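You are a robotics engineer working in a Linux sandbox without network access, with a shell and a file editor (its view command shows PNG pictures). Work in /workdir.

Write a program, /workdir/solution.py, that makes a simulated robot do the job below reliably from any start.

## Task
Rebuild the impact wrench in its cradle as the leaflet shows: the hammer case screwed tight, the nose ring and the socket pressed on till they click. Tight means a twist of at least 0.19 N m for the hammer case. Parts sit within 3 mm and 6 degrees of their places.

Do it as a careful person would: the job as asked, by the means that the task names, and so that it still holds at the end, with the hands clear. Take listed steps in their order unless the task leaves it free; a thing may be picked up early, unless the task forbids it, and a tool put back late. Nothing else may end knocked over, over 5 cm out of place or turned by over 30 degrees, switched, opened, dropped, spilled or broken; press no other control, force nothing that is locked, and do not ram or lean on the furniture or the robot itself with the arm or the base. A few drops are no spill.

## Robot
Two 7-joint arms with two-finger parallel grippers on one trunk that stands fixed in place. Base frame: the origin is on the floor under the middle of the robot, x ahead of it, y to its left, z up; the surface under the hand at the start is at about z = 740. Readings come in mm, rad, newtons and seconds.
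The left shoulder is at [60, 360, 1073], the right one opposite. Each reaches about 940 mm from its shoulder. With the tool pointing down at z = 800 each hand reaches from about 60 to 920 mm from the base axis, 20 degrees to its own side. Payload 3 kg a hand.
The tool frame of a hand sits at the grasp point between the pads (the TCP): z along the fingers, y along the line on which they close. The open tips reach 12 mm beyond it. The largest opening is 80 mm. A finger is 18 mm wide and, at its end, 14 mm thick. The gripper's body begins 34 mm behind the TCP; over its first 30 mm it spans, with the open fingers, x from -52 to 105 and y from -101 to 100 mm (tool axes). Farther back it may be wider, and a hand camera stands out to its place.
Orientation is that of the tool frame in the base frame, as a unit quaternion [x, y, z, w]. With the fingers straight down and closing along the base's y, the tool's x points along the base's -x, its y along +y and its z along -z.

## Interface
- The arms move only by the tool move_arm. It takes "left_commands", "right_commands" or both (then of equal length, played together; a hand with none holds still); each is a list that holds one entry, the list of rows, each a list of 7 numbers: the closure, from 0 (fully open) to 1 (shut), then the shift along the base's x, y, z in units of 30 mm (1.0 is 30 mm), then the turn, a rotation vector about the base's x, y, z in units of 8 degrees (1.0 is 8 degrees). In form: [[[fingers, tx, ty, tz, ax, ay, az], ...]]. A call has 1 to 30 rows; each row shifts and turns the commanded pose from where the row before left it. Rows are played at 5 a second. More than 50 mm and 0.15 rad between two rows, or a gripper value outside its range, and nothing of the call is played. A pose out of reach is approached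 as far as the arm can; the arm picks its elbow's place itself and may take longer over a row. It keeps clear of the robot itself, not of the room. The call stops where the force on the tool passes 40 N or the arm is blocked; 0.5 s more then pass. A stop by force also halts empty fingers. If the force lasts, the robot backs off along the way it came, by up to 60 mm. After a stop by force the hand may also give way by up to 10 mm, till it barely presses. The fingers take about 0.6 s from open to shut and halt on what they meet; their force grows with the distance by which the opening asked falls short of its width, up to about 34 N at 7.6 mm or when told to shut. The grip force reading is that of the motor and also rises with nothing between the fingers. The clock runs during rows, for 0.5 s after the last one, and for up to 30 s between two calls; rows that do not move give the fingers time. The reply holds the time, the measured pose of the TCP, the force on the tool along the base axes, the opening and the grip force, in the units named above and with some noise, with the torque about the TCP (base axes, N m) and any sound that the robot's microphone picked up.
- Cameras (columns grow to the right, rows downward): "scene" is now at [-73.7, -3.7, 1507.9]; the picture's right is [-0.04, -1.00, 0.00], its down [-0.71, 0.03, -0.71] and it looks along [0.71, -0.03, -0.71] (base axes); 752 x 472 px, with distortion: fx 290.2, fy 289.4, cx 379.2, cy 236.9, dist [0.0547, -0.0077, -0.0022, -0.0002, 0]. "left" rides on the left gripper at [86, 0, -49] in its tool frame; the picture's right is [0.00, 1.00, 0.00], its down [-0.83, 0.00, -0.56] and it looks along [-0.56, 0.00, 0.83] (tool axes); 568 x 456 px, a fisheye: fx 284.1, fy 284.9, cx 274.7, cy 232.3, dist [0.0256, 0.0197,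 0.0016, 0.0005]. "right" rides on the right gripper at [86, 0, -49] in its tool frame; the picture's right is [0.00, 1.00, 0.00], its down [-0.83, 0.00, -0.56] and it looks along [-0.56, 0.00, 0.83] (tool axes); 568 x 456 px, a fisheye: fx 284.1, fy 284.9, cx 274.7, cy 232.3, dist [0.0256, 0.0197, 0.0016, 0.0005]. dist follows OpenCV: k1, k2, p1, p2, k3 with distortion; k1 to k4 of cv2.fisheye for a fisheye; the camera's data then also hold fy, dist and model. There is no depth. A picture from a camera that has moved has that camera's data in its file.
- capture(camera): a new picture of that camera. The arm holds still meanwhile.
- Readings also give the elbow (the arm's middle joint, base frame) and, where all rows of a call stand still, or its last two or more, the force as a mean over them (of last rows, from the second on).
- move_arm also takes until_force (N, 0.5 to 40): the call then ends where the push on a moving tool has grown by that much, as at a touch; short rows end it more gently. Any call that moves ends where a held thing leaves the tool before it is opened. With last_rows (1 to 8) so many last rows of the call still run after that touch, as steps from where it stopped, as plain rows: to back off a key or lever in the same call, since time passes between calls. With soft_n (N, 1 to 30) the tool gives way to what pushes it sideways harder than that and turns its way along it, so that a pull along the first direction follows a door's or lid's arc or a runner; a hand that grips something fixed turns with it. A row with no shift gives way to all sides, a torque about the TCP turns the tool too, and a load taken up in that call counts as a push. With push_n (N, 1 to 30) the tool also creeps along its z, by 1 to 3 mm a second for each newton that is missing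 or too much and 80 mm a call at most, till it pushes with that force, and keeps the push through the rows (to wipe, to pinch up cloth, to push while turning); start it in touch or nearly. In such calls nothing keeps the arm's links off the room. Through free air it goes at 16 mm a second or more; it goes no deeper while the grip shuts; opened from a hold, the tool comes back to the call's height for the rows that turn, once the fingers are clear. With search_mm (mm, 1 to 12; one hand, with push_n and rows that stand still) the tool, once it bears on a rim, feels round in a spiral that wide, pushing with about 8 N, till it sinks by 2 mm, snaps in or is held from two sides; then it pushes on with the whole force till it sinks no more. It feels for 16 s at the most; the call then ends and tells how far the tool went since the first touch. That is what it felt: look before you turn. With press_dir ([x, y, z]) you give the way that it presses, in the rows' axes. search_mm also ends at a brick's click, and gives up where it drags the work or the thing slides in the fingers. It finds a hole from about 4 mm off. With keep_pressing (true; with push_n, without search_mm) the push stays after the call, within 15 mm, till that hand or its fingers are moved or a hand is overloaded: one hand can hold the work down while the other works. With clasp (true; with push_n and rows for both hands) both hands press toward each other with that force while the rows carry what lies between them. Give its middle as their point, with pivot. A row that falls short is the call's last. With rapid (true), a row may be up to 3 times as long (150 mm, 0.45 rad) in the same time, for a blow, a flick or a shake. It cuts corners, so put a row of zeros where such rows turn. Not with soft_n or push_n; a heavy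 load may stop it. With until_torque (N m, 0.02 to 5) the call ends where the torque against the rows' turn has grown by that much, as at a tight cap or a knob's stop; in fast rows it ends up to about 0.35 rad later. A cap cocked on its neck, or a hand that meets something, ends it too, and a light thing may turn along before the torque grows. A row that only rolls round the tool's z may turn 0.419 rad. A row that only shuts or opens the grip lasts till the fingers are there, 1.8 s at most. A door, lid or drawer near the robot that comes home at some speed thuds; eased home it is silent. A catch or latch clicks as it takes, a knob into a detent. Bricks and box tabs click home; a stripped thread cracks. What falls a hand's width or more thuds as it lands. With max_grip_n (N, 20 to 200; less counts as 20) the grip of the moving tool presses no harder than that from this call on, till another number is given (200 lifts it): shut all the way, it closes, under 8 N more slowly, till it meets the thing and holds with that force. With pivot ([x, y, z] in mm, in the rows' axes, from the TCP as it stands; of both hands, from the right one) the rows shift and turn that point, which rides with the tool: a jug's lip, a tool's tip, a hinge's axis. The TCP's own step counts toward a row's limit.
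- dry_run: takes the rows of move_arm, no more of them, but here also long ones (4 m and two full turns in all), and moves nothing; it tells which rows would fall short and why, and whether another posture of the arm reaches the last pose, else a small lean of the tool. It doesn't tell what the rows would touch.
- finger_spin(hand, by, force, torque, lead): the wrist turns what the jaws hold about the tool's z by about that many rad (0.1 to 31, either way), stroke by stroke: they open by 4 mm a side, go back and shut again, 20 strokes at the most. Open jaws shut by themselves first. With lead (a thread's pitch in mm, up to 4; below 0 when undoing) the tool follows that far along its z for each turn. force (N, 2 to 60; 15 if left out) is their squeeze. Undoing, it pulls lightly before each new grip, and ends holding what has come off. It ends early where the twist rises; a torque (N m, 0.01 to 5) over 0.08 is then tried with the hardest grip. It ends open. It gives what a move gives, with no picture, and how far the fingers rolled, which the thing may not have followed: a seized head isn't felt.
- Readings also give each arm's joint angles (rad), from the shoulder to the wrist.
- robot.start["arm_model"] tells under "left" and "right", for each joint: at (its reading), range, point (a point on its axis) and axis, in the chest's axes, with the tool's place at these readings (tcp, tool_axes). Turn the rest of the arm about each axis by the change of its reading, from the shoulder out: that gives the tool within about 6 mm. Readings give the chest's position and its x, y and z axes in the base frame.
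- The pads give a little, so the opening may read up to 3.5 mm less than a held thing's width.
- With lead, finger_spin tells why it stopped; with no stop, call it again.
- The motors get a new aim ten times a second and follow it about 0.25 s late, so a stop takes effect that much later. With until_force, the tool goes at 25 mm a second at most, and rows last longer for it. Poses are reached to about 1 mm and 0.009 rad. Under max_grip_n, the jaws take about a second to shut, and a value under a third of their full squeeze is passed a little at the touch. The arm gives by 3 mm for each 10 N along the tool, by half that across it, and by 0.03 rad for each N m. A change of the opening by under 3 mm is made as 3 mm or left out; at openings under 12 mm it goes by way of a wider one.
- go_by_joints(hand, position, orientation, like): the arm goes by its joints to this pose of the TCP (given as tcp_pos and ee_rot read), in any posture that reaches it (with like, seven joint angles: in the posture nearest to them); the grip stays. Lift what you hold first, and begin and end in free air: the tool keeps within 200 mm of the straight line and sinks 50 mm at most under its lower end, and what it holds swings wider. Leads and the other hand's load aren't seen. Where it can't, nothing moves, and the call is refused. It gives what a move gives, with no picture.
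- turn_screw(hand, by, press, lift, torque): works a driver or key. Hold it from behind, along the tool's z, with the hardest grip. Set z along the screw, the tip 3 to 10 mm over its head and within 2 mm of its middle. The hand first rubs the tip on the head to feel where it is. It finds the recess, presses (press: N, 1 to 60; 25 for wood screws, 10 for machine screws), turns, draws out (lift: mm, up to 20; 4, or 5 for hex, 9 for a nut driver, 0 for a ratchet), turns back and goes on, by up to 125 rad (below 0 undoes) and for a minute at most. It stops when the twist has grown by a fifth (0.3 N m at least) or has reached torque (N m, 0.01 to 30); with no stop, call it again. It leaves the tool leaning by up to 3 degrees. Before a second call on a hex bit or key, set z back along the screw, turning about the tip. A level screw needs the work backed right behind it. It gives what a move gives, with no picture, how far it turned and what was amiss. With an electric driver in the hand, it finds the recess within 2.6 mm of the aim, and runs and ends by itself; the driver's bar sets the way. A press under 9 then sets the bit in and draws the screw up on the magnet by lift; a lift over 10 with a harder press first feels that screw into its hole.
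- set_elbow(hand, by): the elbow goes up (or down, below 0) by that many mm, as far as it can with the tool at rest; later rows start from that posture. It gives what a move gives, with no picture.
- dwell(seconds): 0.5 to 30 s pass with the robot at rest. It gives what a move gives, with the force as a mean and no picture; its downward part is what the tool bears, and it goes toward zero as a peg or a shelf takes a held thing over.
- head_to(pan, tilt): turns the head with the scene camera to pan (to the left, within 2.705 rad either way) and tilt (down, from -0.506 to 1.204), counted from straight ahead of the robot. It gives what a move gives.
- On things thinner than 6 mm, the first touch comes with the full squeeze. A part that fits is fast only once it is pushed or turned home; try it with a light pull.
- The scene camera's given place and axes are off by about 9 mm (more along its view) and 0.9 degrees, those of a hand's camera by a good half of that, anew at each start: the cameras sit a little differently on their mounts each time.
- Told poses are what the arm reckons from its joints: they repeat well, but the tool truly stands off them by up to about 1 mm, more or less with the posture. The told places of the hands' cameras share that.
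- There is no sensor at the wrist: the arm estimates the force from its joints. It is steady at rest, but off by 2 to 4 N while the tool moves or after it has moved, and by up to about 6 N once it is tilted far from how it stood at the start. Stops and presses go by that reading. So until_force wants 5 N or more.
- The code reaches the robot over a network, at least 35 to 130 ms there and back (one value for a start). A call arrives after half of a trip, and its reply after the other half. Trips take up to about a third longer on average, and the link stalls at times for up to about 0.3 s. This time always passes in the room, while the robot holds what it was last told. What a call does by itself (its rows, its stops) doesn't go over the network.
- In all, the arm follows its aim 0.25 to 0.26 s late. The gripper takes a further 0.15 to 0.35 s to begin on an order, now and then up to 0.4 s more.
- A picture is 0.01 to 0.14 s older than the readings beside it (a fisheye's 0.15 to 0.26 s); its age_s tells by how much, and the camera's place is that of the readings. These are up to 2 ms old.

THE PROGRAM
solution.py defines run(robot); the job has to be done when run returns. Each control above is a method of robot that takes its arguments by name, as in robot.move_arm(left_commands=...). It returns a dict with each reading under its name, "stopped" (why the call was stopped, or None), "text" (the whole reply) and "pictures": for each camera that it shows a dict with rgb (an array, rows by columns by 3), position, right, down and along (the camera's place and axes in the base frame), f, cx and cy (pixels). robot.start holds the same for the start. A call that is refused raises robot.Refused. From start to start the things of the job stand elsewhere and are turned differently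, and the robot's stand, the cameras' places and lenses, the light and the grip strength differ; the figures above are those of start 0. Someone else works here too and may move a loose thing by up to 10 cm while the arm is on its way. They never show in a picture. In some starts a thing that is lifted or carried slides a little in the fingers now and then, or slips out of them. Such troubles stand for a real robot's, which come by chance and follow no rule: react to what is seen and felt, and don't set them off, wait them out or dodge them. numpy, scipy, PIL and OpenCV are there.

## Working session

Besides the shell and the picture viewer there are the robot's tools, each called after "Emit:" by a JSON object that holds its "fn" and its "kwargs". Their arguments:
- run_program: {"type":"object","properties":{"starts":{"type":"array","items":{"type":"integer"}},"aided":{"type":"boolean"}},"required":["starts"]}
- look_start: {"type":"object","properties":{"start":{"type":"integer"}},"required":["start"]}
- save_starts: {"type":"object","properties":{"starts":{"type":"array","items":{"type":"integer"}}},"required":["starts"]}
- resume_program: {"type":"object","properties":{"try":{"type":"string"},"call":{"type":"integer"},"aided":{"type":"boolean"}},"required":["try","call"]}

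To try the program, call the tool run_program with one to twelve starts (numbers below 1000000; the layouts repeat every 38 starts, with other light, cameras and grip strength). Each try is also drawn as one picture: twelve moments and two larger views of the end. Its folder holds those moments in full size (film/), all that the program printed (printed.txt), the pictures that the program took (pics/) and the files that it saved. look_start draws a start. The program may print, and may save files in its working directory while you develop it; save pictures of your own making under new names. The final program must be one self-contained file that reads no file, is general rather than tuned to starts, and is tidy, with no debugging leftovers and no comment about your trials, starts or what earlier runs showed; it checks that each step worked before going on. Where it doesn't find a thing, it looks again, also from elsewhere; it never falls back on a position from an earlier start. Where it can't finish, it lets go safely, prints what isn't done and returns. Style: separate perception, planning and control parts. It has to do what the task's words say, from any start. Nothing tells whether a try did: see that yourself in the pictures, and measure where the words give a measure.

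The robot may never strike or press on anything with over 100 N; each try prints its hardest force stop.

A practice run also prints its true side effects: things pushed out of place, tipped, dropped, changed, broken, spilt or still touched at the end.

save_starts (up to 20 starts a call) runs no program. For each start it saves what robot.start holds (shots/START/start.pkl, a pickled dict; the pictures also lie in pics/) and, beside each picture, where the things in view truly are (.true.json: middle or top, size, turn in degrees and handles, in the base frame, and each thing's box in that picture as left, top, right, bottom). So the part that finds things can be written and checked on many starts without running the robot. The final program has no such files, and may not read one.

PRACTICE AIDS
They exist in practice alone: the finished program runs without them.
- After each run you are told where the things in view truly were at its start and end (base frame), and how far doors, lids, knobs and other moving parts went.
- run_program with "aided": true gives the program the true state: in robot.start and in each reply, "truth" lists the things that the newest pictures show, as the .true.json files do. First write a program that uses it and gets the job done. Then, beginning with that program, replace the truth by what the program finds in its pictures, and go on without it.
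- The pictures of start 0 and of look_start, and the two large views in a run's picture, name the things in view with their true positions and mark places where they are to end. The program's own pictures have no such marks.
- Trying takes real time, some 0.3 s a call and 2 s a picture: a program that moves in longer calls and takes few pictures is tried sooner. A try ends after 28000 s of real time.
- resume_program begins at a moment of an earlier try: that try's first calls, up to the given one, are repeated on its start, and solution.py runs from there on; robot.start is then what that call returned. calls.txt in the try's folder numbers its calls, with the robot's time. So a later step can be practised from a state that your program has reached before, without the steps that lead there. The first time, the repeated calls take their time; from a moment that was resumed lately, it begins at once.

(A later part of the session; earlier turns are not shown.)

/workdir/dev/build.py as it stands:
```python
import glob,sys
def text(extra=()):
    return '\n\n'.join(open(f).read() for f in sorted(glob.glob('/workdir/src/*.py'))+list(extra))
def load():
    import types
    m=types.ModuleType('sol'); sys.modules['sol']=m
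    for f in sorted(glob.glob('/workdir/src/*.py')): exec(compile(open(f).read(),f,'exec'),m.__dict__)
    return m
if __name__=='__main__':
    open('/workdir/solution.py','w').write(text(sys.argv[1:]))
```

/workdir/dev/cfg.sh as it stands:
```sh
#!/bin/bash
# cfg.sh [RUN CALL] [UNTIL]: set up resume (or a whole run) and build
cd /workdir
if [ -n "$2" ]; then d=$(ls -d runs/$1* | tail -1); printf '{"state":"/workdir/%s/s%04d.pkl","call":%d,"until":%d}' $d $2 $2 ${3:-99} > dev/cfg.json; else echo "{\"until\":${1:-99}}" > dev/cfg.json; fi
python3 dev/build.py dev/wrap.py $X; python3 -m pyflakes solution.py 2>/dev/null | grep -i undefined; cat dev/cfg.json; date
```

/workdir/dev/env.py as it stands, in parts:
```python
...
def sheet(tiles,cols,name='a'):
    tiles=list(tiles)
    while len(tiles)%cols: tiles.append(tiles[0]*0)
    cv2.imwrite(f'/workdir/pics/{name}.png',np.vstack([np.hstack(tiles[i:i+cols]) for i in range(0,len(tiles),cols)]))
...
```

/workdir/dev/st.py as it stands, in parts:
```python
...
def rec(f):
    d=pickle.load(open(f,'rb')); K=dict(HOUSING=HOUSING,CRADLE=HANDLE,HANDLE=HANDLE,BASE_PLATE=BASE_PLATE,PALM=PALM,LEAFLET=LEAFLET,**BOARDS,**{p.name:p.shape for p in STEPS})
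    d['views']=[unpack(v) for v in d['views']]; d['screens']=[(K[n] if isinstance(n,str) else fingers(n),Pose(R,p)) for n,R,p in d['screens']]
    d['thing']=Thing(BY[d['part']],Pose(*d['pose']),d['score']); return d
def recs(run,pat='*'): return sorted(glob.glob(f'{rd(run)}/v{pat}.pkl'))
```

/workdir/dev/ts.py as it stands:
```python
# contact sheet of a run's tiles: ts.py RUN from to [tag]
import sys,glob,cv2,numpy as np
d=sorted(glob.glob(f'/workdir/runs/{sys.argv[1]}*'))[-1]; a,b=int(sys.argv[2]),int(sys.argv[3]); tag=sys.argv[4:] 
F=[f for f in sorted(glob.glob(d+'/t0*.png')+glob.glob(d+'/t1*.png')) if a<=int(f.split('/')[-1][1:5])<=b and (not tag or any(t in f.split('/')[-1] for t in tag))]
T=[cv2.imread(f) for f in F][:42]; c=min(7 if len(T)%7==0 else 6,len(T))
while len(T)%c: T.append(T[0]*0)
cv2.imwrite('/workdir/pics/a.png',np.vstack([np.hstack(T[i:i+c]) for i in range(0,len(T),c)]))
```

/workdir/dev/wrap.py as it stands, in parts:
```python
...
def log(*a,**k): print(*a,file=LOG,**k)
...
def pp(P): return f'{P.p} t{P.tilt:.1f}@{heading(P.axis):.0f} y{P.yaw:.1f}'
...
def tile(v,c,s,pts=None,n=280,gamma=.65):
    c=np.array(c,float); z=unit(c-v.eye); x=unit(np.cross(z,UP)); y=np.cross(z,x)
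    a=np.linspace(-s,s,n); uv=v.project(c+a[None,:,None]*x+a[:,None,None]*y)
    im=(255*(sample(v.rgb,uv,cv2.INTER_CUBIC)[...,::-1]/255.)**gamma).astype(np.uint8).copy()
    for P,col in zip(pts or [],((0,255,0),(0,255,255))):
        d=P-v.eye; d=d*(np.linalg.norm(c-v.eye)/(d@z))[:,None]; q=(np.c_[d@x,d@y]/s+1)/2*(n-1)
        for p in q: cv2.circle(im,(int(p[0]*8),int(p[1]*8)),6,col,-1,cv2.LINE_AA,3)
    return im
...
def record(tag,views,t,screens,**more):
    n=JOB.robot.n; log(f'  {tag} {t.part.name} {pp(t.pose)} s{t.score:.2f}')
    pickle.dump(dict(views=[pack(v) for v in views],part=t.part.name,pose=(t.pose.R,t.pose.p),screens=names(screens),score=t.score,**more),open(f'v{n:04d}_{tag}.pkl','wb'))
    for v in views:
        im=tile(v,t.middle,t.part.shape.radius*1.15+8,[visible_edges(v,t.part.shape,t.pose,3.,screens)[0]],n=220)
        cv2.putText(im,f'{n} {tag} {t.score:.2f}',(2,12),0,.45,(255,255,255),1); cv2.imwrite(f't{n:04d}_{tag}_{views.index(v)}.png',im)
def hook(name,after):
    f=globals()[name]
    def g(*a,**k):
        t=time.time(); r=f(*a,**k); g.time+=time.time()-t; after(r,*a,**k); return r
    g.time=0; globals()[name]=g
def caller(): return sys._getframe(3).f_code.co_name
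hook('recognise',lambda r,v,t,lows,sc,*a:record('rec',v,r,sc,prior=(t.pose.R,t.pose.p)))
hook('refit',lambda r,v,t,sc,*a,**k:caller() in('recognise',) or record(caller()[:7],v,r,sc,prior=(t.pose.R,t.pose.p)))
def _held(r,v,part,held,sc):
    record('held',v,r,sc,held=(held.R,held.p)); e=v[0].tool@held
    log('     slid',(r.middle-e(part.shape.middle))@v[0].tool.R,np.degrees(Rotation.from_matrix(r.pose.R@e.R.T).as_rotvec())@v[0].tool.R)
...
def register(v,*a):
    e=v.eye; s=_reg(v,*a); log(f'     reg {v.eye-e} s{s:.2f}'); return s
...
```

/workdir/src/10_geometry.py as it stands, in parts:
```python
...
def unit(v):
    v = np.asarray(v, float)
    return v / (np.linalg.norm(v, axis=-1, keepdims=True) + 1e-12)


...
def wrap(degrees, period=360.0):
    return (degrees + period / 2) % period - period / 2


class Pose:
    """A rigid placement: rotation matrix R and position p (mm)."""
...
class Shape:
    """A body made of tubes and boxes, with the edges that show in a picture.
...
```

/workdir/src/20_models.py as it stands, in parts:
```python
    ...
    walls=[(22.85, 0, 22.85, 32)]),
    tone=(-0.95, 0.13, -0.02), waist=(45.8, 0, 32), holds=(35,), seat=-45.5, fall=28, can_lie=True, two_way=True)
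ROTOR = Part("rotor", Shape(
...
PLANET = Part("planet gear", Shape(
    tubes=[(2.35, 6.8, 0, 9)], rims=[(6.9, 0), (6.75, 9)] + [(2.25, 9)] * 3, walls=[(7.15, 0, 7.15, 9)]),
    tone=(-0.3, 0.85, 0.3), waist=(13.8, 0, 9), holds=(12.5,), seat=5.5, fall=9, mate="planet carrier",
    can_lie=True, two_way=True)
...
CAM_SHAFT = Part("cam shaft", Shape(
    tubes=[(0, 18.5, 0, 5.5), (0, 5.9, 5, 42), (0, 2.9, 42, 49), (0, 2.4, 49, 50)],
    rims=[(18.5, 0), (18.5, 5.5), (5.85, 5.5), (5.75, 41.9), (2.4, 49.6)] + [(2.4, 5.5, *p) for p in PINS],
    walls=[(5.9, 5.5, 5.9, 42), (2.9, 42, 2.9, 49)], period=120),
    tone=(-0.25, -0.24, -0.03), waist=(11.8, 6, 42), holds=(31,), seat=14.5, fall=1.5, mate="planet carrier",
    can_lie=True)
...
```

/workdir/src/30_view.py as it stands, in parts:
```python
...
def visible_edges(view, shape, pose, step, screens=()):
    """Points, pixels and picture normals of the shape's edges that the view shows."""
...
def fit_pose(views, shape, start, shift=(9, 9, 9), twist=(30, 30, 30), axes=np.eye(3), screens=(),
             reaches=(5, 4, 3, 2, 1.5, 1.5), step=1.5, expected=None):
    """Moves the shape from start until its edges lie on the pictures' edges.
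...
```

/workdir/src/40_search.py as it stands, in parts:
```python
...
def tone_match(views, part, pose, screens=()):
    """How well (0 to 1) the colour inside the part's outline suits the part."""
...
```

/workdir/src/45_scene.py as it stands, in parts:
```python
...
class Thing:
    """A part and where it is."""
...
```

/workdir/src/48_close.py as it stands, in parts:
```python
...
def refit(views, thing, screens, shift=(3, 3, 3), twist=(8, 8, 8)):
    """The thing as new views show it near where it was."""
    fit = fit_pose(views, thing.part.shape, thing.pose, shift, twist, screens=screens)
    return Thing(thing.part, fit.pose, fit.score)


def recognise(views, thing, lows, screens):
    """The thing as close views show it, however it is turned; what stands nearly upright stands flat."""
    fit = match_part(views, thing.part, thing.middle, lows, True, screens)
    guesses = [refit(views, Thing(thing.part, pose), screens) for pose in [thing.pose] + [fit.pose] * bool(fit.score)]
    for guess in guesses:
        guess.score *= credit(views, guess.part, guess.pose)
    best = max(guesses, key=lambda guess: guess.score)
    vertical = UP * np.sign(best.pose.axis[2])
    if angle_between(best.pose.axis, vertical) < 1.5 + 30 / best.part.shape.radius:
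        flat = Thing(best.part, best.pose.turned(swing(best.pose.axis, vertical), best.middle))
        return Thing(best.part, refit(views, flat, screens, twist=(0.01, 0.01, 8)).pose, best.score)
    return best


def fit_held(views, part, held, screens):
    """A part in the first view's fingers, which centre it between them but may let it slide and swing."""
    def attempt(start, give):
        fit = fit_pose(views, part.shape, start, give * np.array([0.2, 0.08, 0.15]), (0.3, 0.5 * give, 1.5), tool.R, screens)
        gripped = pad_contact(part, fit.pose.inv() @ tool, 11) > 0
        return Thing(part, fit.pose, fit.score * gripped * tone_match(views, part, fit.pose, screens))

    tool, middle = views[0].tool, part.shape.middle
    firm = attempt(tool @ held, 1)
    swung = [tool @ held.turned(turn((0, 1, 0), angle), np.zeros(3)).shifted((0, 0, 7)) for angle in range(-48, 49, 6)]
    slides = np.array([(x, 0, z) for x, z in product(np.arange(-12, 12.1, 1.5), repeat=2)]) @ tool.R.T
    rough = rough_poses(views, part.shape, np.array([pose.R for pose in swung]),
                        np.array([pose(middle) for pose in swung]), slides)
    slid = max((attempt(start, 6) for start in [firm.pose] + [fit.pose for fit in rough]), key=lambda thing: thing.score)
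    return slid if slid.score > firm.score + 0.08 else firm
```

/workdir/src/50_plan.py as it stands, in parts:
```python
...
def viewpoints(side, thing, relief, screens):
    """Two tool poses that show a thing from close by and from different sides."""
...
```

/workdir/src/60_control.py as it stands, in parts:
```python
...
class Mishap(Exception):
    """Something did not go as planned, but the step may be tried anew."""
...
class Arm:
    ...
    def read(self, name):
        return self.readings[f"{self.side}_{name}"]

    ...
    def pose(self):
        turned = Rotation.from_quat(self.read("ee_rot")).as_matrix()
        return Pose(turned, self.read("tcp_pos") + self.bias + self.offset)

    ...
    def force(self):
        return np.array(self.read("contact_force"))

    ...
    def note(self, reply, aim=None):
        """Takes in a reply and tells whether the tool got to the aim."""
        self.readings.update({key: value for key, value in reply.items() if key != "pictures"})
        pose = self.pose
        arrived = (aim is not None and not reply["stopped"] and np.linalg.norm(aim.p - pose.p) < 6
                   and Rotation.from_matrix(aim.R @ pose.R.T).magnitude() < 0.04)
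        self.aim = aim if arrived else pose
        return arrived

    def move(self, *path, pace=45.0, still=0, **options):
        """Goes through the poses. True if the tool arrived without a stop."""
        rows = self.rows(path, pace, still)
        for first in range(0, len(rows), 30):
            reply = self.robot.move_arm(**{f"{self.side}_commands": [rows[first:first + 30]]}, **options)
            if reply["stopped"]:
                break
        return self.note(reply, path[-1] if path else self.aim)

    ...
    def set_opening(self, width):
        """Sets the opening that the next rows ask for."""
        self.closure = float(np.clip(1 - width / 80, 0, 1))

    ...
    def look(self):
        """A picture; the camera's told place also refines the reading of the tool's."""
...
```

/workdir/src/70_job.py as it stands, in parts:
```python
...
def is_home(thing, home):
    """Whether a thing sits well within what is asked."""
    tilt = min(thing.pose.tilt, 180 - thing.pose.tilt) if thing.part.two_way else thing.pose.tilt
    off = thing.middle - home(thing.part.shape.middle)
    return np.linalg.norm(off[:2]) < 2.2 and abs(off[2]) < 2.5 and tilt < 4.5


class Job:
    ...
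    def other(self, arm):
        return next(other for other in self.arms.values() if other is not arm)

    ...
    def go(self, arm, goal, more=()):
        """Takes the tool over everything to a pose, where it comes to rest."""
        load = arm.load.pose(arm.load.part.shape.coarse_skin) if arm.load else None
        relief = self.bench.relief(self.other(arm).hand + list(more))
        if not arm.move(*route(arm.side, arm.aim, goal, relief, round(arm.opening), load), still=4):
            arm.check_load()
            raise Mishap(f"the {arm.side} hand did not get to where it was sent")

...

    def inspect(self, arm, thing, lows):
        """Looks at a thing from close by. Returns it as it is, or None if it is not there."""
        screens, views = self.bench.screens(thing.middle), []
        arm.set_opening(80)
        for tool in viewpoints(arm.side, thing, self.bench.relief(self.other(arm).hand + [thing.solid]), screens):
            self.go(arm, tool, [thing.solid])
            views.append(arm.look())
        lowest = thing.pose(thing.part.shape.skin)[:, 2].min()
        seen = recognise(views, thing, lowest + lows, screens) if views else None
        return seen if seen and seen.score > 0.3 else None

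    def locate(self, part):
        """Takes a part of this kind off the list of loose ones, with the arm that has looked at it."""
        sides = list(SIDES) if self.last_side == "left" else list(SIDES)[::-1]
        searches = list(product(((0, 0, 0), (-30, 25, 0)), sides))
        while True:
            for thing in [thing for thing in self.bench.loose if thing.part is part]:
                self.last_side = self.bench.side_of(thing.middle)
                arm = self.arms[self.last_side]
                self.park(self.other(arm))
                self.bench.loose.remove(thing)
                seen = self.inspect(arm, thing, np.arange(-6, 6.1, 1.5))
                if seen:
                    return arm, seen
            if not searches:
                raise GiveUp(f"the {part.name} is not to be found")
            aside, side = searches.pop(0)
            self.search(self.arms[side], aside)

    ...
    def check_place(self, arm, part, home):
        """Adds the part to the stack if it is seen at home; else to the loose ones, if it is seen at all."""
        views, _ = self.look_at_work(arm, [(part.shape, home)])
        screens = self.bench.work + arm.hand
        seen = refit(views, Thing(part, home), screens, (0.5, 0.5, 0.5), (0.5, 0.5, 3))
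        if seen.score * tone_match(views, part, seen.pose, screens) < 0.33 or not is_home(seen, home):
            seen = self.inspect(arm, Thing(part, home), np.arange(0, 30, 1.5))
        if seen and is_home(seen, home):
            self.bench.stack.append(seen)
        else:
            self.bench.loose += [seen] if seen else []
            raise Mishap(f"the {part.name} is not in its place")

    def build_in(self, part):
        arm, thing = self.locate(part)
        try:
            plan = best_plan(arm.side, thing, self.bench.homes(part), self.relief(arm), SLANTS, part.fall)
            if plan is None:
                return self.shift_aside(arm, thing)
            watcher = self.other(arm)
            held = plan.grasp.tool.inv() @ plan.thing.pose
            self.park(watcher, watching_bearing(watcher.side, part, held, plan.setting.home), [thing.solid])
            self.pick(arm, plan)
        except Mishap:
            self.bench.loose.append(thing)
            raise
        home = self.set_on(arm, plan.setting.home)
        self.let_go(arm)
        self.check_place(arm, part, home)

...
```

View /workdir/pics/a.png

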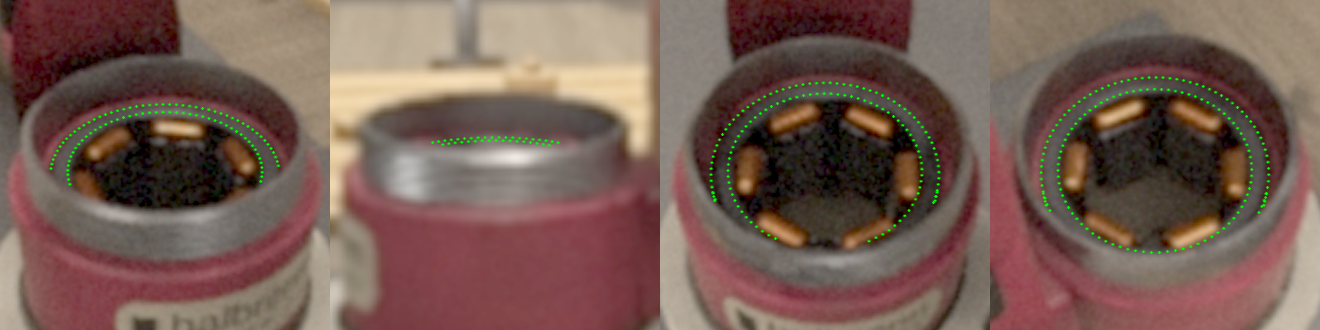

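```bash
cd /workdir; python3 - <<'E'
p='/workdir/src/20_models.py'; s=open(p).read()
s=s.replace("seat=-45.5, fall=28","seat=-42.5, fall=26")
open(p,'w').write(s)
p='/workdir/src/48_close.py'; s=open(p).read()
s=s.replace('''def fit_held(''','''def fit_seated(views, part, home, screens):
    """A part as the views show it at its home, where shade may change its colour."""
    seen = refit(views, Thing(part, home), screens, (0.5, 0.5, 0.5), (0.5, 0.5, 3))
    return Thing(part, seen.pose, seen.score * tone_match(views, part, seen.pose, screens) ** 0.4)


def fit_held(''')
open(p,'w').write(s)
p='/workdir/src/70_job.py'; s=open(p).read()
a=s.index('    def inspect('); b=s.index('    def locate(')
s=s[:a]+'''    def close_views(self, arm, thing):
        """Two pictures of a thing from close by."""
        relief, views = self.bench.relief(self.other(arm).hand + [thing.solid]), []
        arm.set_opening(80)
        for tool in viewpoints(arm.side, thing, relief, self.bench.screens(thing.middle)):
            self.go(arm, tool, [thing.solid])
            views.append(arm.look())
        return views

'''+s[b:]
s=s.replace('''                seen = self.inspect(arm, thing, np.arange(-6, 6.1, 1.5))
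                if seen:
''','''                seen = recognise(self.close_views(arm, thing), thing, -7, 7, self.bench.screens(thing.middle))
                if seen.score > 0.3:
''')
a=s.index('        screens = self.bench.work + arm.hand\n        seen = refit'); b=s.index('    def build_in(')
s=s[:a]+'''        seen = fit_seated(views, part, home, self.bench.work + arm.hand)
        if seen.score < 0.36 or not is_home(seen, home):
            views, screens = self.close_views(arm, Thing(part, home)), self.bench.screens(home.p)
            for view in views:
                register(view, self.bench.work, [(part.shape, home)])
            seen, askew = fit_seated(views, part, home, screens), recognise(views, Thing(part, home), 0, 30, screens)
            seen = askew if askew.score > seen.score + 0.08 else seen
        if seen.score < 0.3:
            raise Mishap(f"the {part.name} is not seen in its place")
        if not is_home(seen, home):
            self.bench.loose.append(seen)
            raise Mishap(f"the {part.name} does not sit right")
        self.bench.stack.append(seen)

'''+s[b:]
open(p,'w').write(s)
p='/workdir/src/48_close.py'; s=open(p).read()
s=s.replace('''def recognise(views, thing, lows, screens):
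    """The thing as close views show it, however it is turned; what stands nearly upright stands flat."""
''','''def recognise(views, thing, least_rise, most_rise, screens):
    """The thing as close views show it, however it is turned; what stands nearly upright stands flat."""
    if not views:
        return Thing(thing.part, thing.pose, 0.0)
    lows = thing.pose(thing.part.shape.skin)[:, 2].min() + np.arange(least_rise, most_rise, 1.5)
''')
open(p,'w').write(s)
p='/workdir/dev/wrap.py'; s=open(p).read()
s=s.replace("lambda r,v,t,lows,sc,*a:record('rec'","lambda r,v,t,a,b,sc:record('rec'").replace("caller() in('recognise',)","caller() in('recognise','fit_seated','review')")
s=s.replace("def _held(","hook('fit_seated',lambda r,v,part,home,sc:(record('seated',v,r,sc,prior=(home.R,home.p)),log('     off',r.pose.p-home.p)))\ndef _held(")
s=s.replace("f'  {tag} {t.part.name} {pp(t.pose)} s{t.score:.2f}'","f'  {tag} {t.part.name[:7]} {pp(t.pose)} s{t.score:.2f}'")
open(p,'w').write(s)
E
cat > dev/lg.sh <<'E'
#!/bin/bash
# lg.sh RUN [all]: condensed log
d=$(ls -d /workdir/runs/$1* | tail -1)
if [ "$2" = all ]; then cut -c1-170 $d/log.txt; else grep -v "^     reg\|^  found\|^  housing\|^  pick\|^  held\|plan None" $d/log.txt | awk '!/^   #/ || /force.: [^8]|push|search|finger|stop|block|sound|click|thud/' | sed "s/move_a //;s/'until_force'/uf/;s/   */ /g" | cut -c1-150; fi
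E
dev/cfg.sh 017 30 15
```

```text
{"state":"/workdir/runs/017_start0/s0030.pkl","call":30,"until":15}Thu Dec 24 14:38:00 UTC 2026
```

Emit:
{"fn": "resume_program", "kwargs": {"try": "017_start0", "call": 30}}

```text
start 0: the program ran to its end; ended at 240 s after 75 calls; force stops 0; side effects: none; picture: runs/018_start0/film.png
truly, at the start (base frame, mm): copper wound stator middle [821.0, 354.0, 762.0], turned -67.0 degrees; magnet rotor middle [582.0, 220.0, 781.0], turned -165.0 degrees; bearing plate middle [687.0, 143.0, 753.0], turned -18.0 degrees; planet carrier middle [576.0, 370.0, 754.0], turned -94.0 degrees; brass planet gear middle [763.0, 331.0, 758.0], turned -86.0 degrees; brass planet gear middle [776.0, 292.0, 758.0], turned -86.0 degrees; brass planet gear middle [769.0, 253.0, 758.0], turned -86.0 degrees; ring gear middle [559.0, 154.0, 752.0], turned 128.0 degrees; cam shaft middle [667.0, 378.0, 769.0], turned -175.0 degrees; brass spring seat middle [638.0, -206.0, 761.0], turned -85.0 degrees; blue spring middle [557.0, -233.0, 751.0], turned -10.0 degrees; impact hammer middle [616.0, -345.0, 764.0], turned -82.0 degrees; winged anvil middle [722.0, -148.0, 768.0], turned -171.0 degrees; white thrust washer middle [710.0, -263.0, 758.0], turned -85.0 degrees; hammer case middle [812.0, -188.0, 778.0], turned 1.0 degrees; rubber nose ring middle [791.0, -305.0, 754.0], turned -85.0 degrees
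truly, at the end (base frame, mm): copper wound stator middle [665.0, 1.0, 789.0], turned -95.0 degrees; magnet rotor middle [582.0, 220.0, 781.0], turned -165.0 degrees; bearing plate middle [687.0, 143.0, 753.0], turned -18.0 degrees; planet carrier middle [576.0, 370.0, 754.0], turned -94.0 degrees; brass planet gear middle [763.0, 331.0, 758.0], turned -86.0 degrees; brass planet gear middle [776.0, 292.0, 758.0], turned -86.0 degrees; brass planet gear middle [769.0, 253.0, 758.0], turned -86.0 degrees; ring gear middle [559.0, 154.0, 752.0], turned 128.0 degrees; cam shaft middle [667.0, 378.0, 769.0], turned -175.0 degrees; brass spring seat middle [638.0, -206.0, 761.0], turned -85.0 degrees; blue spring middle [557.0, -233.0, 751.0], turned -10.0 degrees; impact hammer middle [616.0, -345.0, 764.0], turned -82.0 degrees; winged anvil middle [722.0, -148.0, 768.0], turned -171.0 degrees; white thrust washer middle [710.0, -263.0, 758.0], turned -85.0 degrees; hammer case middle [812.0, -188.0, 778.0], turned 1.0 degrees; rubber nose ring middle [791.0, -305.0, 754.0], turned -85.0 degrees
Trying again: the fingers met something on their way to the rotor.
Trying again: the fingers met something on their way to the rotor.
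Trying again: the fingers met something on their way to the rotor.
Trying again: the fingers met something on their way to the rotor.
Trying again: the fingers met something on their way to the rotor.
Trying again: the fingers met something on their way to the rotor.
Trying again: the fingers met something on their way to the rotor.
Trying again: the fingers met something on their way to the rotor.
sh
    raise GiveUp(f"the {STEPS[done].name} could not be built in")
<run_path>.GiveUp: the rotor could not be built in
```

```bash
cd /workdir; dev/lg.sh 018 | head -150
```

```text
STEP 0 stator call 30 t=9s cpu=0
 rec stator [815.13 354.28 747.3 ] t19.6@5 y0.3 s0.59
 plan cost 7.9 grasp [826.85 355.3 780.27] lean 0 yaw 5 home [665.18 1.21 772.27] t0.0@0 y-29.9 fall 22.5
 slid [-0.09 0.02 -0.14] [-0.15 1.12 1.3 ]
 #45 l23 {uf: 6} [665.6 1.2 829.7] F[-1.3 -0.5 0.3] w45.4 
 seated stator [665.26 1.31 771.77] t0.1@58 y-29.9 s0.43
 off [ 0.08 0.1 -0.49]
STEP 1 rotor call 49 t=30s cpu=3
 rec rotor [581.66 220.87 748.01] t0.0@106 y-0.0 s0.44
 plan cost 1.4 grasp [581.66 220.87 809.01] lean 0 yaw -59 home [665.18 1.21 767.27] t0.0@0 y30.1 fall 0.0
 MISHAP the fingers met something on their way to the rotor
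STEP 1 rotor call 56 t=41s cpu=7
 rec rotor [581.35 221.32 748.59] t0.0@-11 y-0.0 s0.45
 plan cost 1.4 grasp [581.35 221.32 809.59] lean 10 yaw -56 home [665.18 1.21 767.27] t0.0@0 y15.1 fall 0.0
 MISHAP the fingers met something on their way to the rotor
STEP 1 rotor call 63 t=50s cpu=11
 rec rotor [581.55 220.7 748.49] t0.0@95 y-0.0 s0.44
 plan cost 1.5 grasp [581.55 220.7 809.49] lean 10 yaw -55 home [665.18 1.21 767.27] t0.0@0 y15.1 fall 0.0
 MISHAP the fingers met something on their way to the rotor
STEP 1 rotor call 70 t=60s cpu=14
 rec rotor [581.94 220.45 748.49] t0.0@48 y-0.0 s0.44
 plan cost 1.4 grasp [581.94 220.45 809.49] lean 10 yaw -57 home [665.18 1.21 767.27] t0.0@0 y15.1 fall 0.0
 MISHAP the fingers met something on their way to the rotor
STEP 1 rotor call 77 t=70s cpu=18
 rec rotor [581.78 220.75 748.34] t0.0@99 y-0.0 s0.44
 plan cost 1.2 grasp [581.78 220.75 809.34] lean 0 yaw -66 home [665.18 1.21 767.27] t0.0@0 y30.1 fall 0.0
 MISHAP the fingers met something on their way to the rotor
STEP 1 rotor call 84 t=80s cpu=22
 rec rotor [581.6 221. 748.08] t0.0@100 y-0.0 s0.44
 plan cost 1.3 grasp [581.6 221. 809.08] lean 0 yaw -65 home [665.18 1.21 767.27] t0.0@0 y30.1 fall 0.0
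 MISHAP the fingers met something on their way to the rotor
STEP 1 rotor call 91 t=91s cpu=25
 rec rotor [581.44 221.03 748.43] t0.0@-176 y-0.0 s0.45
 plan cost 1.4 grasp [581.44 221.03 809.43] lean 10 yaw -56 home [665.18 1.21 767.27] t0.0@0 y15.1 fall 0.0
 MISHAP the fingers met something on their way to the rotor
STEP 1 rotor call 98 t=101s cpu=29
 rec rotor [581.7 220.97 748.34] t0.0@73 y0.0 s0.43
 plan cost 1.3 grasp [581.7 220.97 809.34] lean 0 yaw -62 home [665.18 1.21 767.27] t0.0@0 y30.1 fall 0.0
 MISHAP the fingers met something on their way to the rotor
 File "solution.py", line 1859, in run
 job.finish()
 ~~~~~~~~~~^^
 File "solution.py", line 1853, in finish
 raise GiveUp(f"the {STEPS[done].name} could not be built in")
<run_path>.GiveUp: the rotor could not be built in

END call 105 t=111s cpu=33
stack 
 stator [665.27 1.33 787.77] t0.1
```

```bash
cd /workdir; dev/lg.sh 018 all | grep -A22 "STEP 1 rotor call 49"; dev/lg.sh 018 all | grep "until_force': 8"
```

```text
STEP 1 rotor call 49 t=30s cpu=3
   #50 move_a l23  [582.8 221.5 868.1] F[ 0.3 -2.2 -1.1] w79.9  
   #52 move_a l22  [583.1 221.5 868.2] F[ 0.9 -1.3 -0.5] w79.9  
  rec rotor [581.66 220.87 748.01] t0.0@106 y-0.0 s0.44
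  plan cost 1.4 grasp [581.66 220.87 809.01] lean 0 yaw -59 home [665.18   1.21 767.27] t0.0@0 y30.1 fall 0.0
   #54 move_a l10  [582.8 220.5 861.2] F[0.6 0.7 0.1] w23.1  
  pick rotor [581.25 220.73 748.01] t0.0@91 y-0.0 s0.52
   #56 move_a l15 {'until_force': 8} [583.5 220.4 810.2] F[ 0.5 -0.8 -0.9] w23.1  
  MISHAP the fingers met something on their way to the rotor
STEP 1 rotor call 56 t=41s cpu=7
   #57 move_a l19  [583.4 221.  867.7] F[ 0.   0.1 -0.8] w79.7  
   #59 move_a l22  [583.2 220.7 867.7] F[ 0.7 -0.3 -0.5] w79.7  
  rec rotor [581.35 221.32 748.59] t0.0@-11 y-0.0 s0.45
  plan cost 1.4 grasp [581.35 221.32 809.59] lean 10 yaw -56 home [665.18   1.21 767.27] t0.0@0 y15.1 fall 0.0
   #61 move_a l10  [578.3 228.7 861.2] F[ 1.  -0.7  0.9] w22.7  
  pick rotor [581.43 220.92 748.59] t0.0@99 y-0.0 s0.59
   #63 move_a l15 {'until_force': 8} [582.5 221.  811.5] F[ 0.7 -0.3  0.8] w22.7  
  MISHAP the fingers met something on their way to the rotor
STEP 1 rotor call 63 t=50s cpu=11
   #64 move_a l19  [583.1 221.5 868.1] F[ 0.2 -0.8  0.8] w79.9  
   #66 move_a l22  [583.1 221.3 868.5] F[-0.1  1.1  0.6] w79.9  
  rec rotor [581.55 220.7  748.49] t0.0@95 y-0.0 s0.44
  plan cost 1.5 grasp [581.55 220.7  809.49] lean 10 yaw -55 home [665.18   1.21 767.27] t0.0@0 y15.1 fall 0.0
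   #39 move_a l15 {'until_force': 8} [827.7 355.  780.8] F[ 0.3 -0.8  0.9] w58.8  
   #56 move_a l15 {'until_force': 8} [583.5 220.4 810.2] F[ 0.5 -0.8 -0.9] w23.1  
   #63 move_a l15 {'until_force': 8} [582.5 221.  811.5] F[ 0.7 -0.3  0.8] w22.7  
   #70 move_a l15 {'until_force': 8} [583.4 220.5 811.4] F[ 1.4 -1.2  1. ] w23.2  
   #77 move_a l15 {'until_force': 8} [583.  220.9 811.9] F[ 1.  -1.3  0.1] w23.1  
   #84 move_a l15 {'until_force': 8} [583.7 220.9 811.2] F[ 1.1 -0.5  0.7] w22.4  
   #91 move_a l15 {'until_force': 8} [583.8 220.8 810.9] F[ 1.4 -0.6 -0.3] w23.1  
   #98 move_a l15 {'until_force': 8} [583.1 220.9 810.9] F[ 0.  -1.4  0.3] w22.7  
   #105 move_a l15 {'until_force': 8} [584.6 220.1 810.8] F[ 0.1 -0.9 -0.1] w23.2  
```

```bash
cd /workdir; python3 - <<'E'
p='/workdir/src/60_control.py'; s=open(p).read()
a=s.index('        pose = self.pose\n        arrived ='); b=s.index('    def move(')
s=s[:a]+'''        self.aim = pose = self.pose
        if aim is None or reply["stopped"]:
            return False
        short, askew = aim.p - pose.p, Rotation.from_matrix(aim.R @ pose.R.T).magnitude()
        self.aim = Pose(aim.R if askew < 0.007 else pose.R, pose.p + np.clip(short, -0.6, 0.6))
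        return np.linalg.norm(short) < 6 and askew < 0.04

'''+s[b:]
s=s.replace('"""Takes in a reply and tells whether the tool got to the aim."""','"""Takes in a reply and tells whether the tool got to the aim, which is kept close to the reading."""')
open(p,'w').write(s)
E
dev/cfg.sh 018 49 15
```

```text
{"state":"/workdir/runs/018_start0/s0049.pkl","call":49,"until":15}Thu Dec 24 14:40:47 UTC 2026
```

Emit:
{"fn": "resume_program", "kwargs": {"try": "018_start0", "call": 19}}

```text
start 0: the program ran to its end; ended at 281 s after 131 calls; force stops 0; side effects: iw planet2 is still touched; picture: runs/019_start0/film.png
truly, at the start (base frame, mm): copper wound stator middle [821.0, 354.0, 762.0], turned -67.0 degrees; magnet rotor middle [582.0, 220.0, 781.0], turned -165.0 degrees; bearing plate middle [687.0, 143.0, 753.0], turned -18.0 degrees; planet carrier middle [576.0, 370.0, 754.0], turned -94.0 degrees; brass planet gear middle [763.0, 331.0, 758.0], turned -86.0 degrees; brass planet gear middle [776.0, 292.0, 758.0], turned -86.0 degrees; brass planet gear middle [769.0, 253.0, 758.0], turned -86.0 degrees; ring gear middle [559.0, 154.0, 752.0], turned 128.0 degrees; cam shaft middle [667.0, 378.0, 769.0], turned -175.0 degrees; brass spring seat middle [638.0, -206.0, 761.0], turned -85.0 degrees; blue spring middle [557.0, -233.0, 751.0], turned -10.0 degrees; impact hammer middle [616.0, -345.0, 764.0], turned -82.0 degrees; winged anvil middle [722.0, -148.0, 768.0], turned -171.0 degrees; white thrust washer middle [710.0, -263.0, 758.0], turned -85.0 degrees; hammer case middle [812.0, -188.0, 778.0], turned 1.0 degrees; rubber nose ring middle [791.0, -305.0, 754.0], turned -85.0 degrees
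truly, at the end (base frame, mm): copper wound stator middle [821.0, 354.0, 762.0], turned -67.0 degrees; magnet rotor middle [665.0, 0.0, 798.0], turned -148.0 degrees; bearing plate middle [665.0, 0.0, 809.0], turned 15.0 degrees; planet carrier middle [665.0, 0.0, 825.0], turned 150.0 degrees; brass planet gear middle [763.0, 331.0, 758.0], turned -86.0 degrees; brass planet gear middle [776.0, 292.0, 758.0], turned -86.0 degrees; brass planet gear middle [681.0, 0.0, 843.0], turned -40.0 degrees; ring gear middle [559.0, 154.0, 752.0], turned 128.0 degrees; cam shaft middle [667.0, 378.0, 769.0], turned -175.0 degrees; brass spring seat middle [638.0, -206.0, 761.0], turned -85.0 degrees; blue spring middle [557.0, -233.0, 751.0], turned -10.0 degrees; impact hammer middle [616.0, -345.0, 764.0], turned -82.0 degrees; winged anvil middle [722.0, -148.0, 768.0], turned -171.0 degrees; white thrust washer middle [710.0, -263.0, 758.0], turned -85.0 degrees; hammer case middle [812.0, -188.0, 778.0], turned 1.0 degrees; rubber nose ring middle [791.0, -305.0, 754.0], turned -85.0 degrees
Trying again: the left hand did not get to where it was sent.
Trying again: the right hand did not get to where it was sent.
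Trying again: the planet gear does not go into its place.
veUp(f"there is no place to put the {part.name} down")
<run_path>.GiveUp: there is no place to put the planet gear down
```

```bash
cd /workdir; head -3 runs/018_start0/calls.txt; sed -n '48,51p' runs/018_start0/calls.txt; dev/lg.sh 019 | head -30
```

```text
1 2.6 s move_arm
2 2.6 s capture
3 2.7 s capture
48 77.7 s capture
49 77.8 s capture
50 84.1 s move_arm
51 84.1 s capture
STEP 1 rotor call 49 t=6s cpu=0
 MISHAP the left hand did not get to where it was sent
STEP 1 rotor call 50 t=8s cpu=1
 rec rotor [581.69 220.73 748.36] t0.0@112 y-0.0 s0.44
 plan cost 1.2 grasp [581.69 220.73 809.36] lean 0 yaw -53 home [665.18 1.21 767.27] t0.0@0 y15.1 fall 0.0
 slid [ 0.12 -0.03 0.05] [-0. -0.16 -0. ]
 #88 l26 {uf: 6} [665.8 0.4 827.1] F[ 1.1 -2. 2.2] w8.5 
 seated rotor [664.97 1.48 767.06] t0.0@17 y15.1 s0.47
 off [-0.21 0.27 -0.2 ]
STEP 2 bearing plate call 92 t=53s cpu=11
 rec bearing [686.04 146.04 747.85] t20.5@-86 y-109.1 s0.49
 plan cost 4.4 grasp [686.45 140.44 762.83] lean 21 yaw -71 home [665.01 1.49 804.27] t0.0@0 y-74.9 fall 7.1
 slid [-0.18 0. -0.08] [ 0.02 -0.32 -0.01]
 #105 l22 {uf: 6} [665.4 -0.1 826.8] F[-1.9 1. 3.5] w47.6 
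 seated bearing [664.47 1.79 804.54] t0.7@130 y-74.9 s0.62
 off [-0.53 0.3 0.27]
STEP 3 planet carrier call 109 t=72s cpu=13
 rec planet [575.7 367.87 745.23] t16.0@97 y117.1 s0.57
 plan cost 7.2 grasp [575.53 369.3 756.65] lean 36 yaw -83 home [665.01 1.49 816.27] t0.0@0 y0.1 fall 4.1
 slid [-0.21 0. -0.15] [-0.01 -0.33 -0.86]
 #122 l14 {uf: 6} [663.1 0.8 829.7] F[0.5 0.8 6.2] w37.0 
 seated planet [665.02 1.04 815.9 ] t0.1@42 y2.1 s0.63
 off [ 0.02 -0.45 -0.37]
STEP 4 planet gear call 126 t=90s cpu=15
 rec planet [775.68 292.29 754.34] t0.0@4 y-89.9 s0.56
 plan cost 2.8 grasp [775.68 292.29 766.84] lean 0 yaw -56 home [677.13 1.51 820.27] t0.0@0 y-29.9 fall 0.0
 MISHAP the right hand did not get to where it was sent
STEP 4 planet gear call 132 t=99s cpu=17
 rec planet [768.4 253.66 754.34] t0.0@-68 y-90.0 s0.53
 plan cost 3.8 grasp [768.31 253.78 767.27] lean 20 yaw -53 home [677.13 1.51 820.27] t0.0@0 y-44.9 fall 1.7
```

```bash
cd /workdir; dev/lg.sh 019 all | grep -A100 "STEP 4 planet gear call 126" | grep -v "reg \|plan None" | sed "s/move_a //;s/'until_force'/uf/;s/   */ /g" | cut -c1-230 | head -75; python3 dev/ts.py 019 126 300 held
```

```text
STEP 4 planet gear call 126 t=90s cpu=15
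 #127 l30 [767.9 273.9 818. ] F[-0.1 -1.7 1.2] w79.9 
 #128 l7 [777.2 292.2 814.8] F[ 0.8 -1. -0.9] w79.9 
 #130 l19 [776.2 292.6 817. ] F[0.2 0. 0.2] w79.9 
 rec planet [775.68 292.29 754.34] t0.0@4 y-89.9 s0.56
 plan cost 2.8 grasp [775.68 292.29 766.84] lean 0 yaw -56 home [677.13 1.51 820.27] t0.0@0 y-29.9 fall 0.0
 #132 r13 [ 670.5 -335.7 944.8] F[ 1.6 -0.8 0.1] w79.9 
 MISHAP the right hand did not get to where it was sent
STEP 4 planet gear call 132 t=99s cpu=17
 #133 r25 [ 655.4 -166.6 890.1] F[ 0.6 -1.1 -0.6] w79.9 
 #134 l15 [768.9 253.8 816.6] F[-0.8 0.4 -1.6] w79.9 
 #136 l19 [768.5 254. 816. ] F[ 1.2 -1.4 0.6] w79.9 
 rec planet [768.4 253.66 754.34] t0.0@-68 y-90.0 s0.53
 plan cost 3.8 grasp [768.31 253.78 767.27] lean 20 yaw -53 home [677.13 1.51 820.27] t0.0@0 y-44.9 fall 1.7
 #138 r13 [531.4 -99.2 889.6] F[ 2.5 -1.2 0.3] w79.9 
 #139 l16 [757.4 267.7 813.3] F[ 2.2 -1.6 0.3] w27.2 
 pick planet [768.26 253.63 754.34] t0.0@-34 y-90.0 s0.66
 #141 l15 {uf: 8} [767.9 254.8 767. ] F[ 1.4 -1.2 1.4] w27.2 
 #142 l4 [767.9 254.8 765.8] F[ 0.9 -1.4 1.3] w12.6 
 #143 l18 [675.3 1.5 862.7] F[ 0.5 -0.6 0.5] w12.6 
 held planet [673.18 2.71 852.35] t1.3@175 y-44.8 s0.40
 slid [ 2.94 0.04 -3.55] [-0.01 -1.05 0.09]
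 #146 l7 [679.6 -0.1 860.3] F[-1.1 -0.2 1.2] w12.6 
 held planet [677.22 1.16 850.02] t0.2@149 y-45.0 s0.46
 slid [-0.02 -0.01 -0.02] [-0.01 0.04 0.12]
 #149 l5 [679.4 -0.5 848.5] F[-0.4 -1.5 3.1] w12.6 
 #150 l15 {uf: 6} [680. -0.5 845.7] F[-0.4 -1.3 3.2] w12.6 stopped in row 7 (left hand): touch 
 #151 l6 [679.6 0.8 849.9] F[ 0.4 -0.5 1.5] w12.6 
 held planet [677.38 2.08 839.83] t0.2@127 y-44.9 s0.35
 slid [0.03 0. 0.03] [ 0.01 0.03 -0.06]
 #154 l4 [679.6 0.9 849.1] F[ 0.9 -0.7 1. ] w12.6 
 #155 l4 [678.7 -0.2 848. ] F[ 0.5 -0.4 0.6] w12.6 
 #156 l15 {uf: 6} [679.5 -0.7 845.5] F[-0.8 -0.4 0.1] w12.6 stopped in row 7 (left hand): touch 
 #157 l6 [679.2 0.3 850.6] F[-1.4 -0.2 0.1] w12.6 
 held planet [677.12 1.67 840.35] t0.1@108 y-45.0 s0.30
 slid [-0.04 -0. -0.03] [-0.01 0.07 0.08]
 #160 l4 [679.5 0.2 848.4] F[-1.3 -0.6 0.3] w12.6 
 #161 l4 [680.2 0.2 848.3] F[-1.2 -0.5 0.2] w12.6 
 #162 l15 {uf: 6} [680.6 0.2 845.3] F[-1.1 -0.3 0.9] w12.6 stopped in row 7 (left hand): touch 
 #163 l6 [680.6 0.2 850.1] F[-1.3 -1. -0.2] w12.6 
 held planet [678.31 1.69 840.14] t0.0@109 y-44.6 s0.22
 slid [-0.02 -0. -0.01] [-0.02 0.04 0.16]
 #166 l4 [678.8 0.4 848. ] F[-1.3 -1.1 -0.2] w12.6 
 #167 l15 {uf: 6} [678.7 0. 844.7] F[-1. -0.2 0.5] w12.6 stopped in row 7 (left hand): touch 
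 #168 l6 [678.6 1.1 849.9] F[-0.8 -1.1 -0.2] w12.6 
 held planet [676.3 2.25 839.72] t0.0@64 y-44.5 s0.31
 slid [0.02 0. 0.03] [ 0.01 0.03 -0.1 ]
 #171 l4 [678.8 0.9 849. ] F[-0.8 -1.4 -0.5] w12.6 
 #172 l15 {uf: 6} [679.5 1.3 845.2] F[ 0.1 -1.4 1.9] w12.6 stopped in row 7 (left hand): touch 
 #173 l6 [679.3 1.1 850.4] F[ 0.2 -2. 0.1] w12.6 
 held planet [677.19 2.41 840.05] t0.1@1 y-44.5 s0.33
 slid [-0. -0. 0.01] [ 0. 0.01 -0. ]
 #176 l4 [679.5 -0.9 848.3] F[ 0.7 -1.6 0.5] w12.6 
 #177 l15 {uf: 6} [679.9 -1.1 845.2] F[ 0.8 -1.8 1.3] w12.6 stopped in row 7 (left hand): touch 
 #178 l6 [678.8 0.3 850.5] F[ 1.3 -0.5 0.6] w12.6 
 held planet [676.54 1.6 840.4 ] t0.4@-120 y-44.9 s0.27
 slid [-0. -0.01 -0. ] [-0.01 0.07 0.05]
 MISHAP the planet gear does not go into its place
 File "solution.py", line 1841, in recover
 self.put_down(arm, self.bench.waiting_places(arm.side, thing, self.relief(arm)))
 ~~~~~~~~~~~~~^^^^^^^^^^^^^^^^^^^^^^^^^^^^^^^^^^^^^^^^^^^^^^^^^^^^^^^^^^^^^^^^^^^
 File "solution.py", line 1744, in put_down
 raise GiveUp(f"there is no place to put the {part.name} down")
<run_path>.GiveUp: there is no place to put the planet gear down

END call 180 t=150s cpu=23
stack 
 stator [665.27 1.33 787.77] t0.1 
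 rotor [664.99 1.49 799.06] t0.0 
 bearing plate [664.43 1.85 810.54] t0.7 
 planet carrier [665.03 1.05 825.15] t0.1
```

View /workdir/pics/a.png

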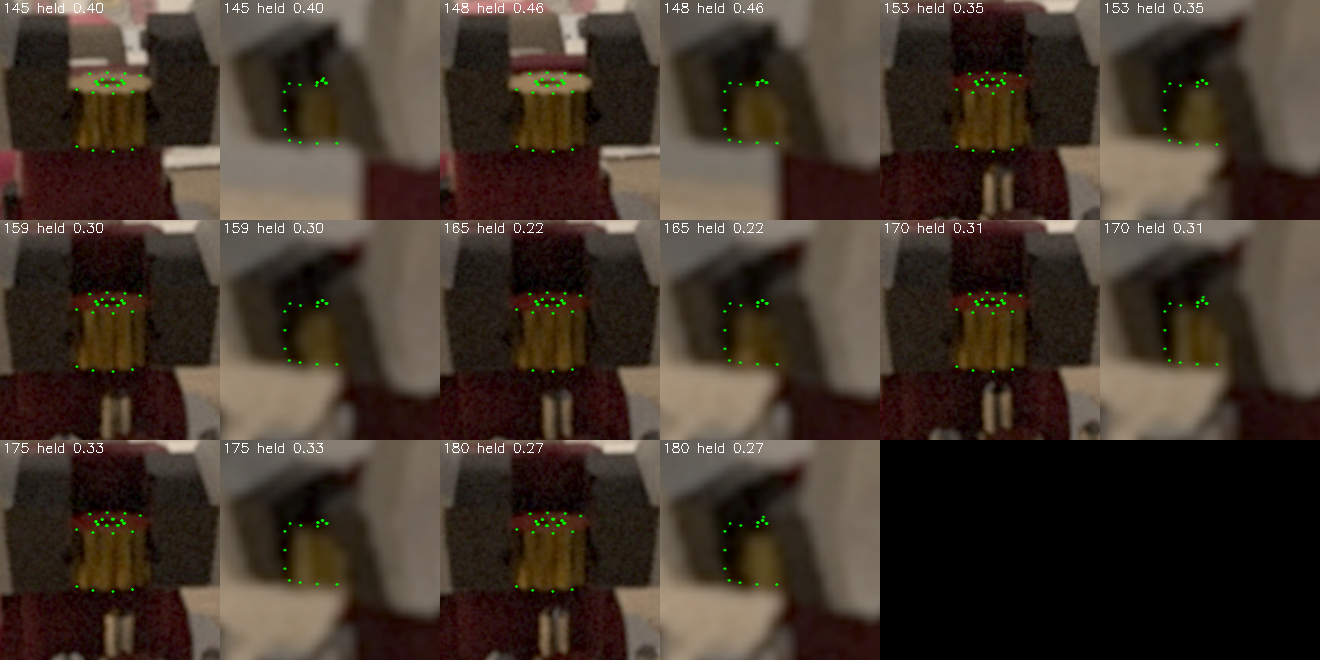

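```bash
cd /workdir; cat > dev/t30.py <<'E'
from st import *
# best dims of the planet from two-view close looks
R=[rec(f) for r in('016','019') for f in recs(r,'*rec')]; R=[d for d in R if d['part']=='planet gear']
for rb,rt,rw,h,rh in[(6.9,6.75,7.15,9,2.25),(7.2,7,7.3,9,2.25),(7.2,7.2,7.4,9,2.25),(7,7,7.3,9,2.1),(7,7,7.3,9,2.4),(7,7,7.3,9.5,2.25),(7,7,7.3,8.5,2.25),(7.4,7.2,7.5,9,2.25)]:
    sh=Shape(tubes=[(2.35,6.8,0,h)],rims=[(rb,0),(rt,h)]+[(rh,h)]*3,walls=[(rw,0,rw,h)])
    F=[fit_pose(d['views'],sh,Pose(None,d['thing'].pose.p),(3,3,3),(.01,.01,.01),screens=d['screens'],step=.7) for d in R]
    H=[]
    for r,pat in(('016','0140'),('016','0159'),('019','0145')):
        d=rec(recs(r,pat+'*')[0]); v=d['views'][0]; P=v.tool@Pose(*d['held']); f=fit_pose([v],sh,P,(3,3,3),(.01,.01,.01),screens=d['screens'],step=.7); H.append(f'{(f.pose.p-P.p)@unit(P.p-v.eye):.1f}/{f.score:.2f}')
    print(rb,rt,rw,h,rh,np.array([f.score for f in F]),np.mean([f.pose.p[2] for f in F]).round(2),*H)
d=rec(recs('016','0198*')[0]); r=fit_held(d['views'],CAM_SHAFT,Pose(*d['held']),d['screens'])
ims=[tile(v,r.middle,38,visible_edges(v,CAM_SHAFT.shape,r.pose,2.,d['screens'])[0],n=330) for v in d['views']]
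for v in R[0]['views']: ims.append(tile(v,R[0]['thing'].middle,12,visible_edges(v,PLANET.shape,R[0]['thing'].pose,1.,d['screens'])[0],n=330))
sheet(ims,4)
E
python3 dev/t30.py
```

```text
6.9 6.75 7.15 9 2.25 [0.46 0.53 0.5  0.55 0.52] 754.42 1.0/0.68 0.4/0.56 4.2/0.39
7.2 7 7.3 9 2.25 [0.46 0.54 0.52 0.58 0.53] 754.41 0.8/0.68 1.3/0.58 1.6/0.35
7.2 7.2 7.4 9 2.25 [0.46 0.52 0.52 0.57 0.52] 754.39 1.2/0.70 1.6/0.58 1.0/0.35
7 7 7.3 9 2.1 [0.47 0.57 0.54 0.6  0.54] 754.51 -0.7/0.66 -0.1/0.62 4.3/0.35
7 7 7.3 9 2.4 [0.42 0.47 0.47 0.52 0.48] 754.23 2.6/0.65 1.0/0.48 0.2/0.41
7 7 7.3 9.5 2.25 [0.46 0.54 0.53 0.57 0.53] 753.89 1.6/0.65 2.5/0.60 -0.1/0.39
7 7 7.3 8.5 2.25 [0.46 0.54 0.53 0.58 0.52] 754.93 -0.3/0.69 -0.3/0.52 0.4/0.32
7.4 7.2 7.5 9 2.25 [0.46 0.52 0.52 0.56 0.51] 754.44 1.9/0.68 2.5/0.59 -0.0/0.40
```

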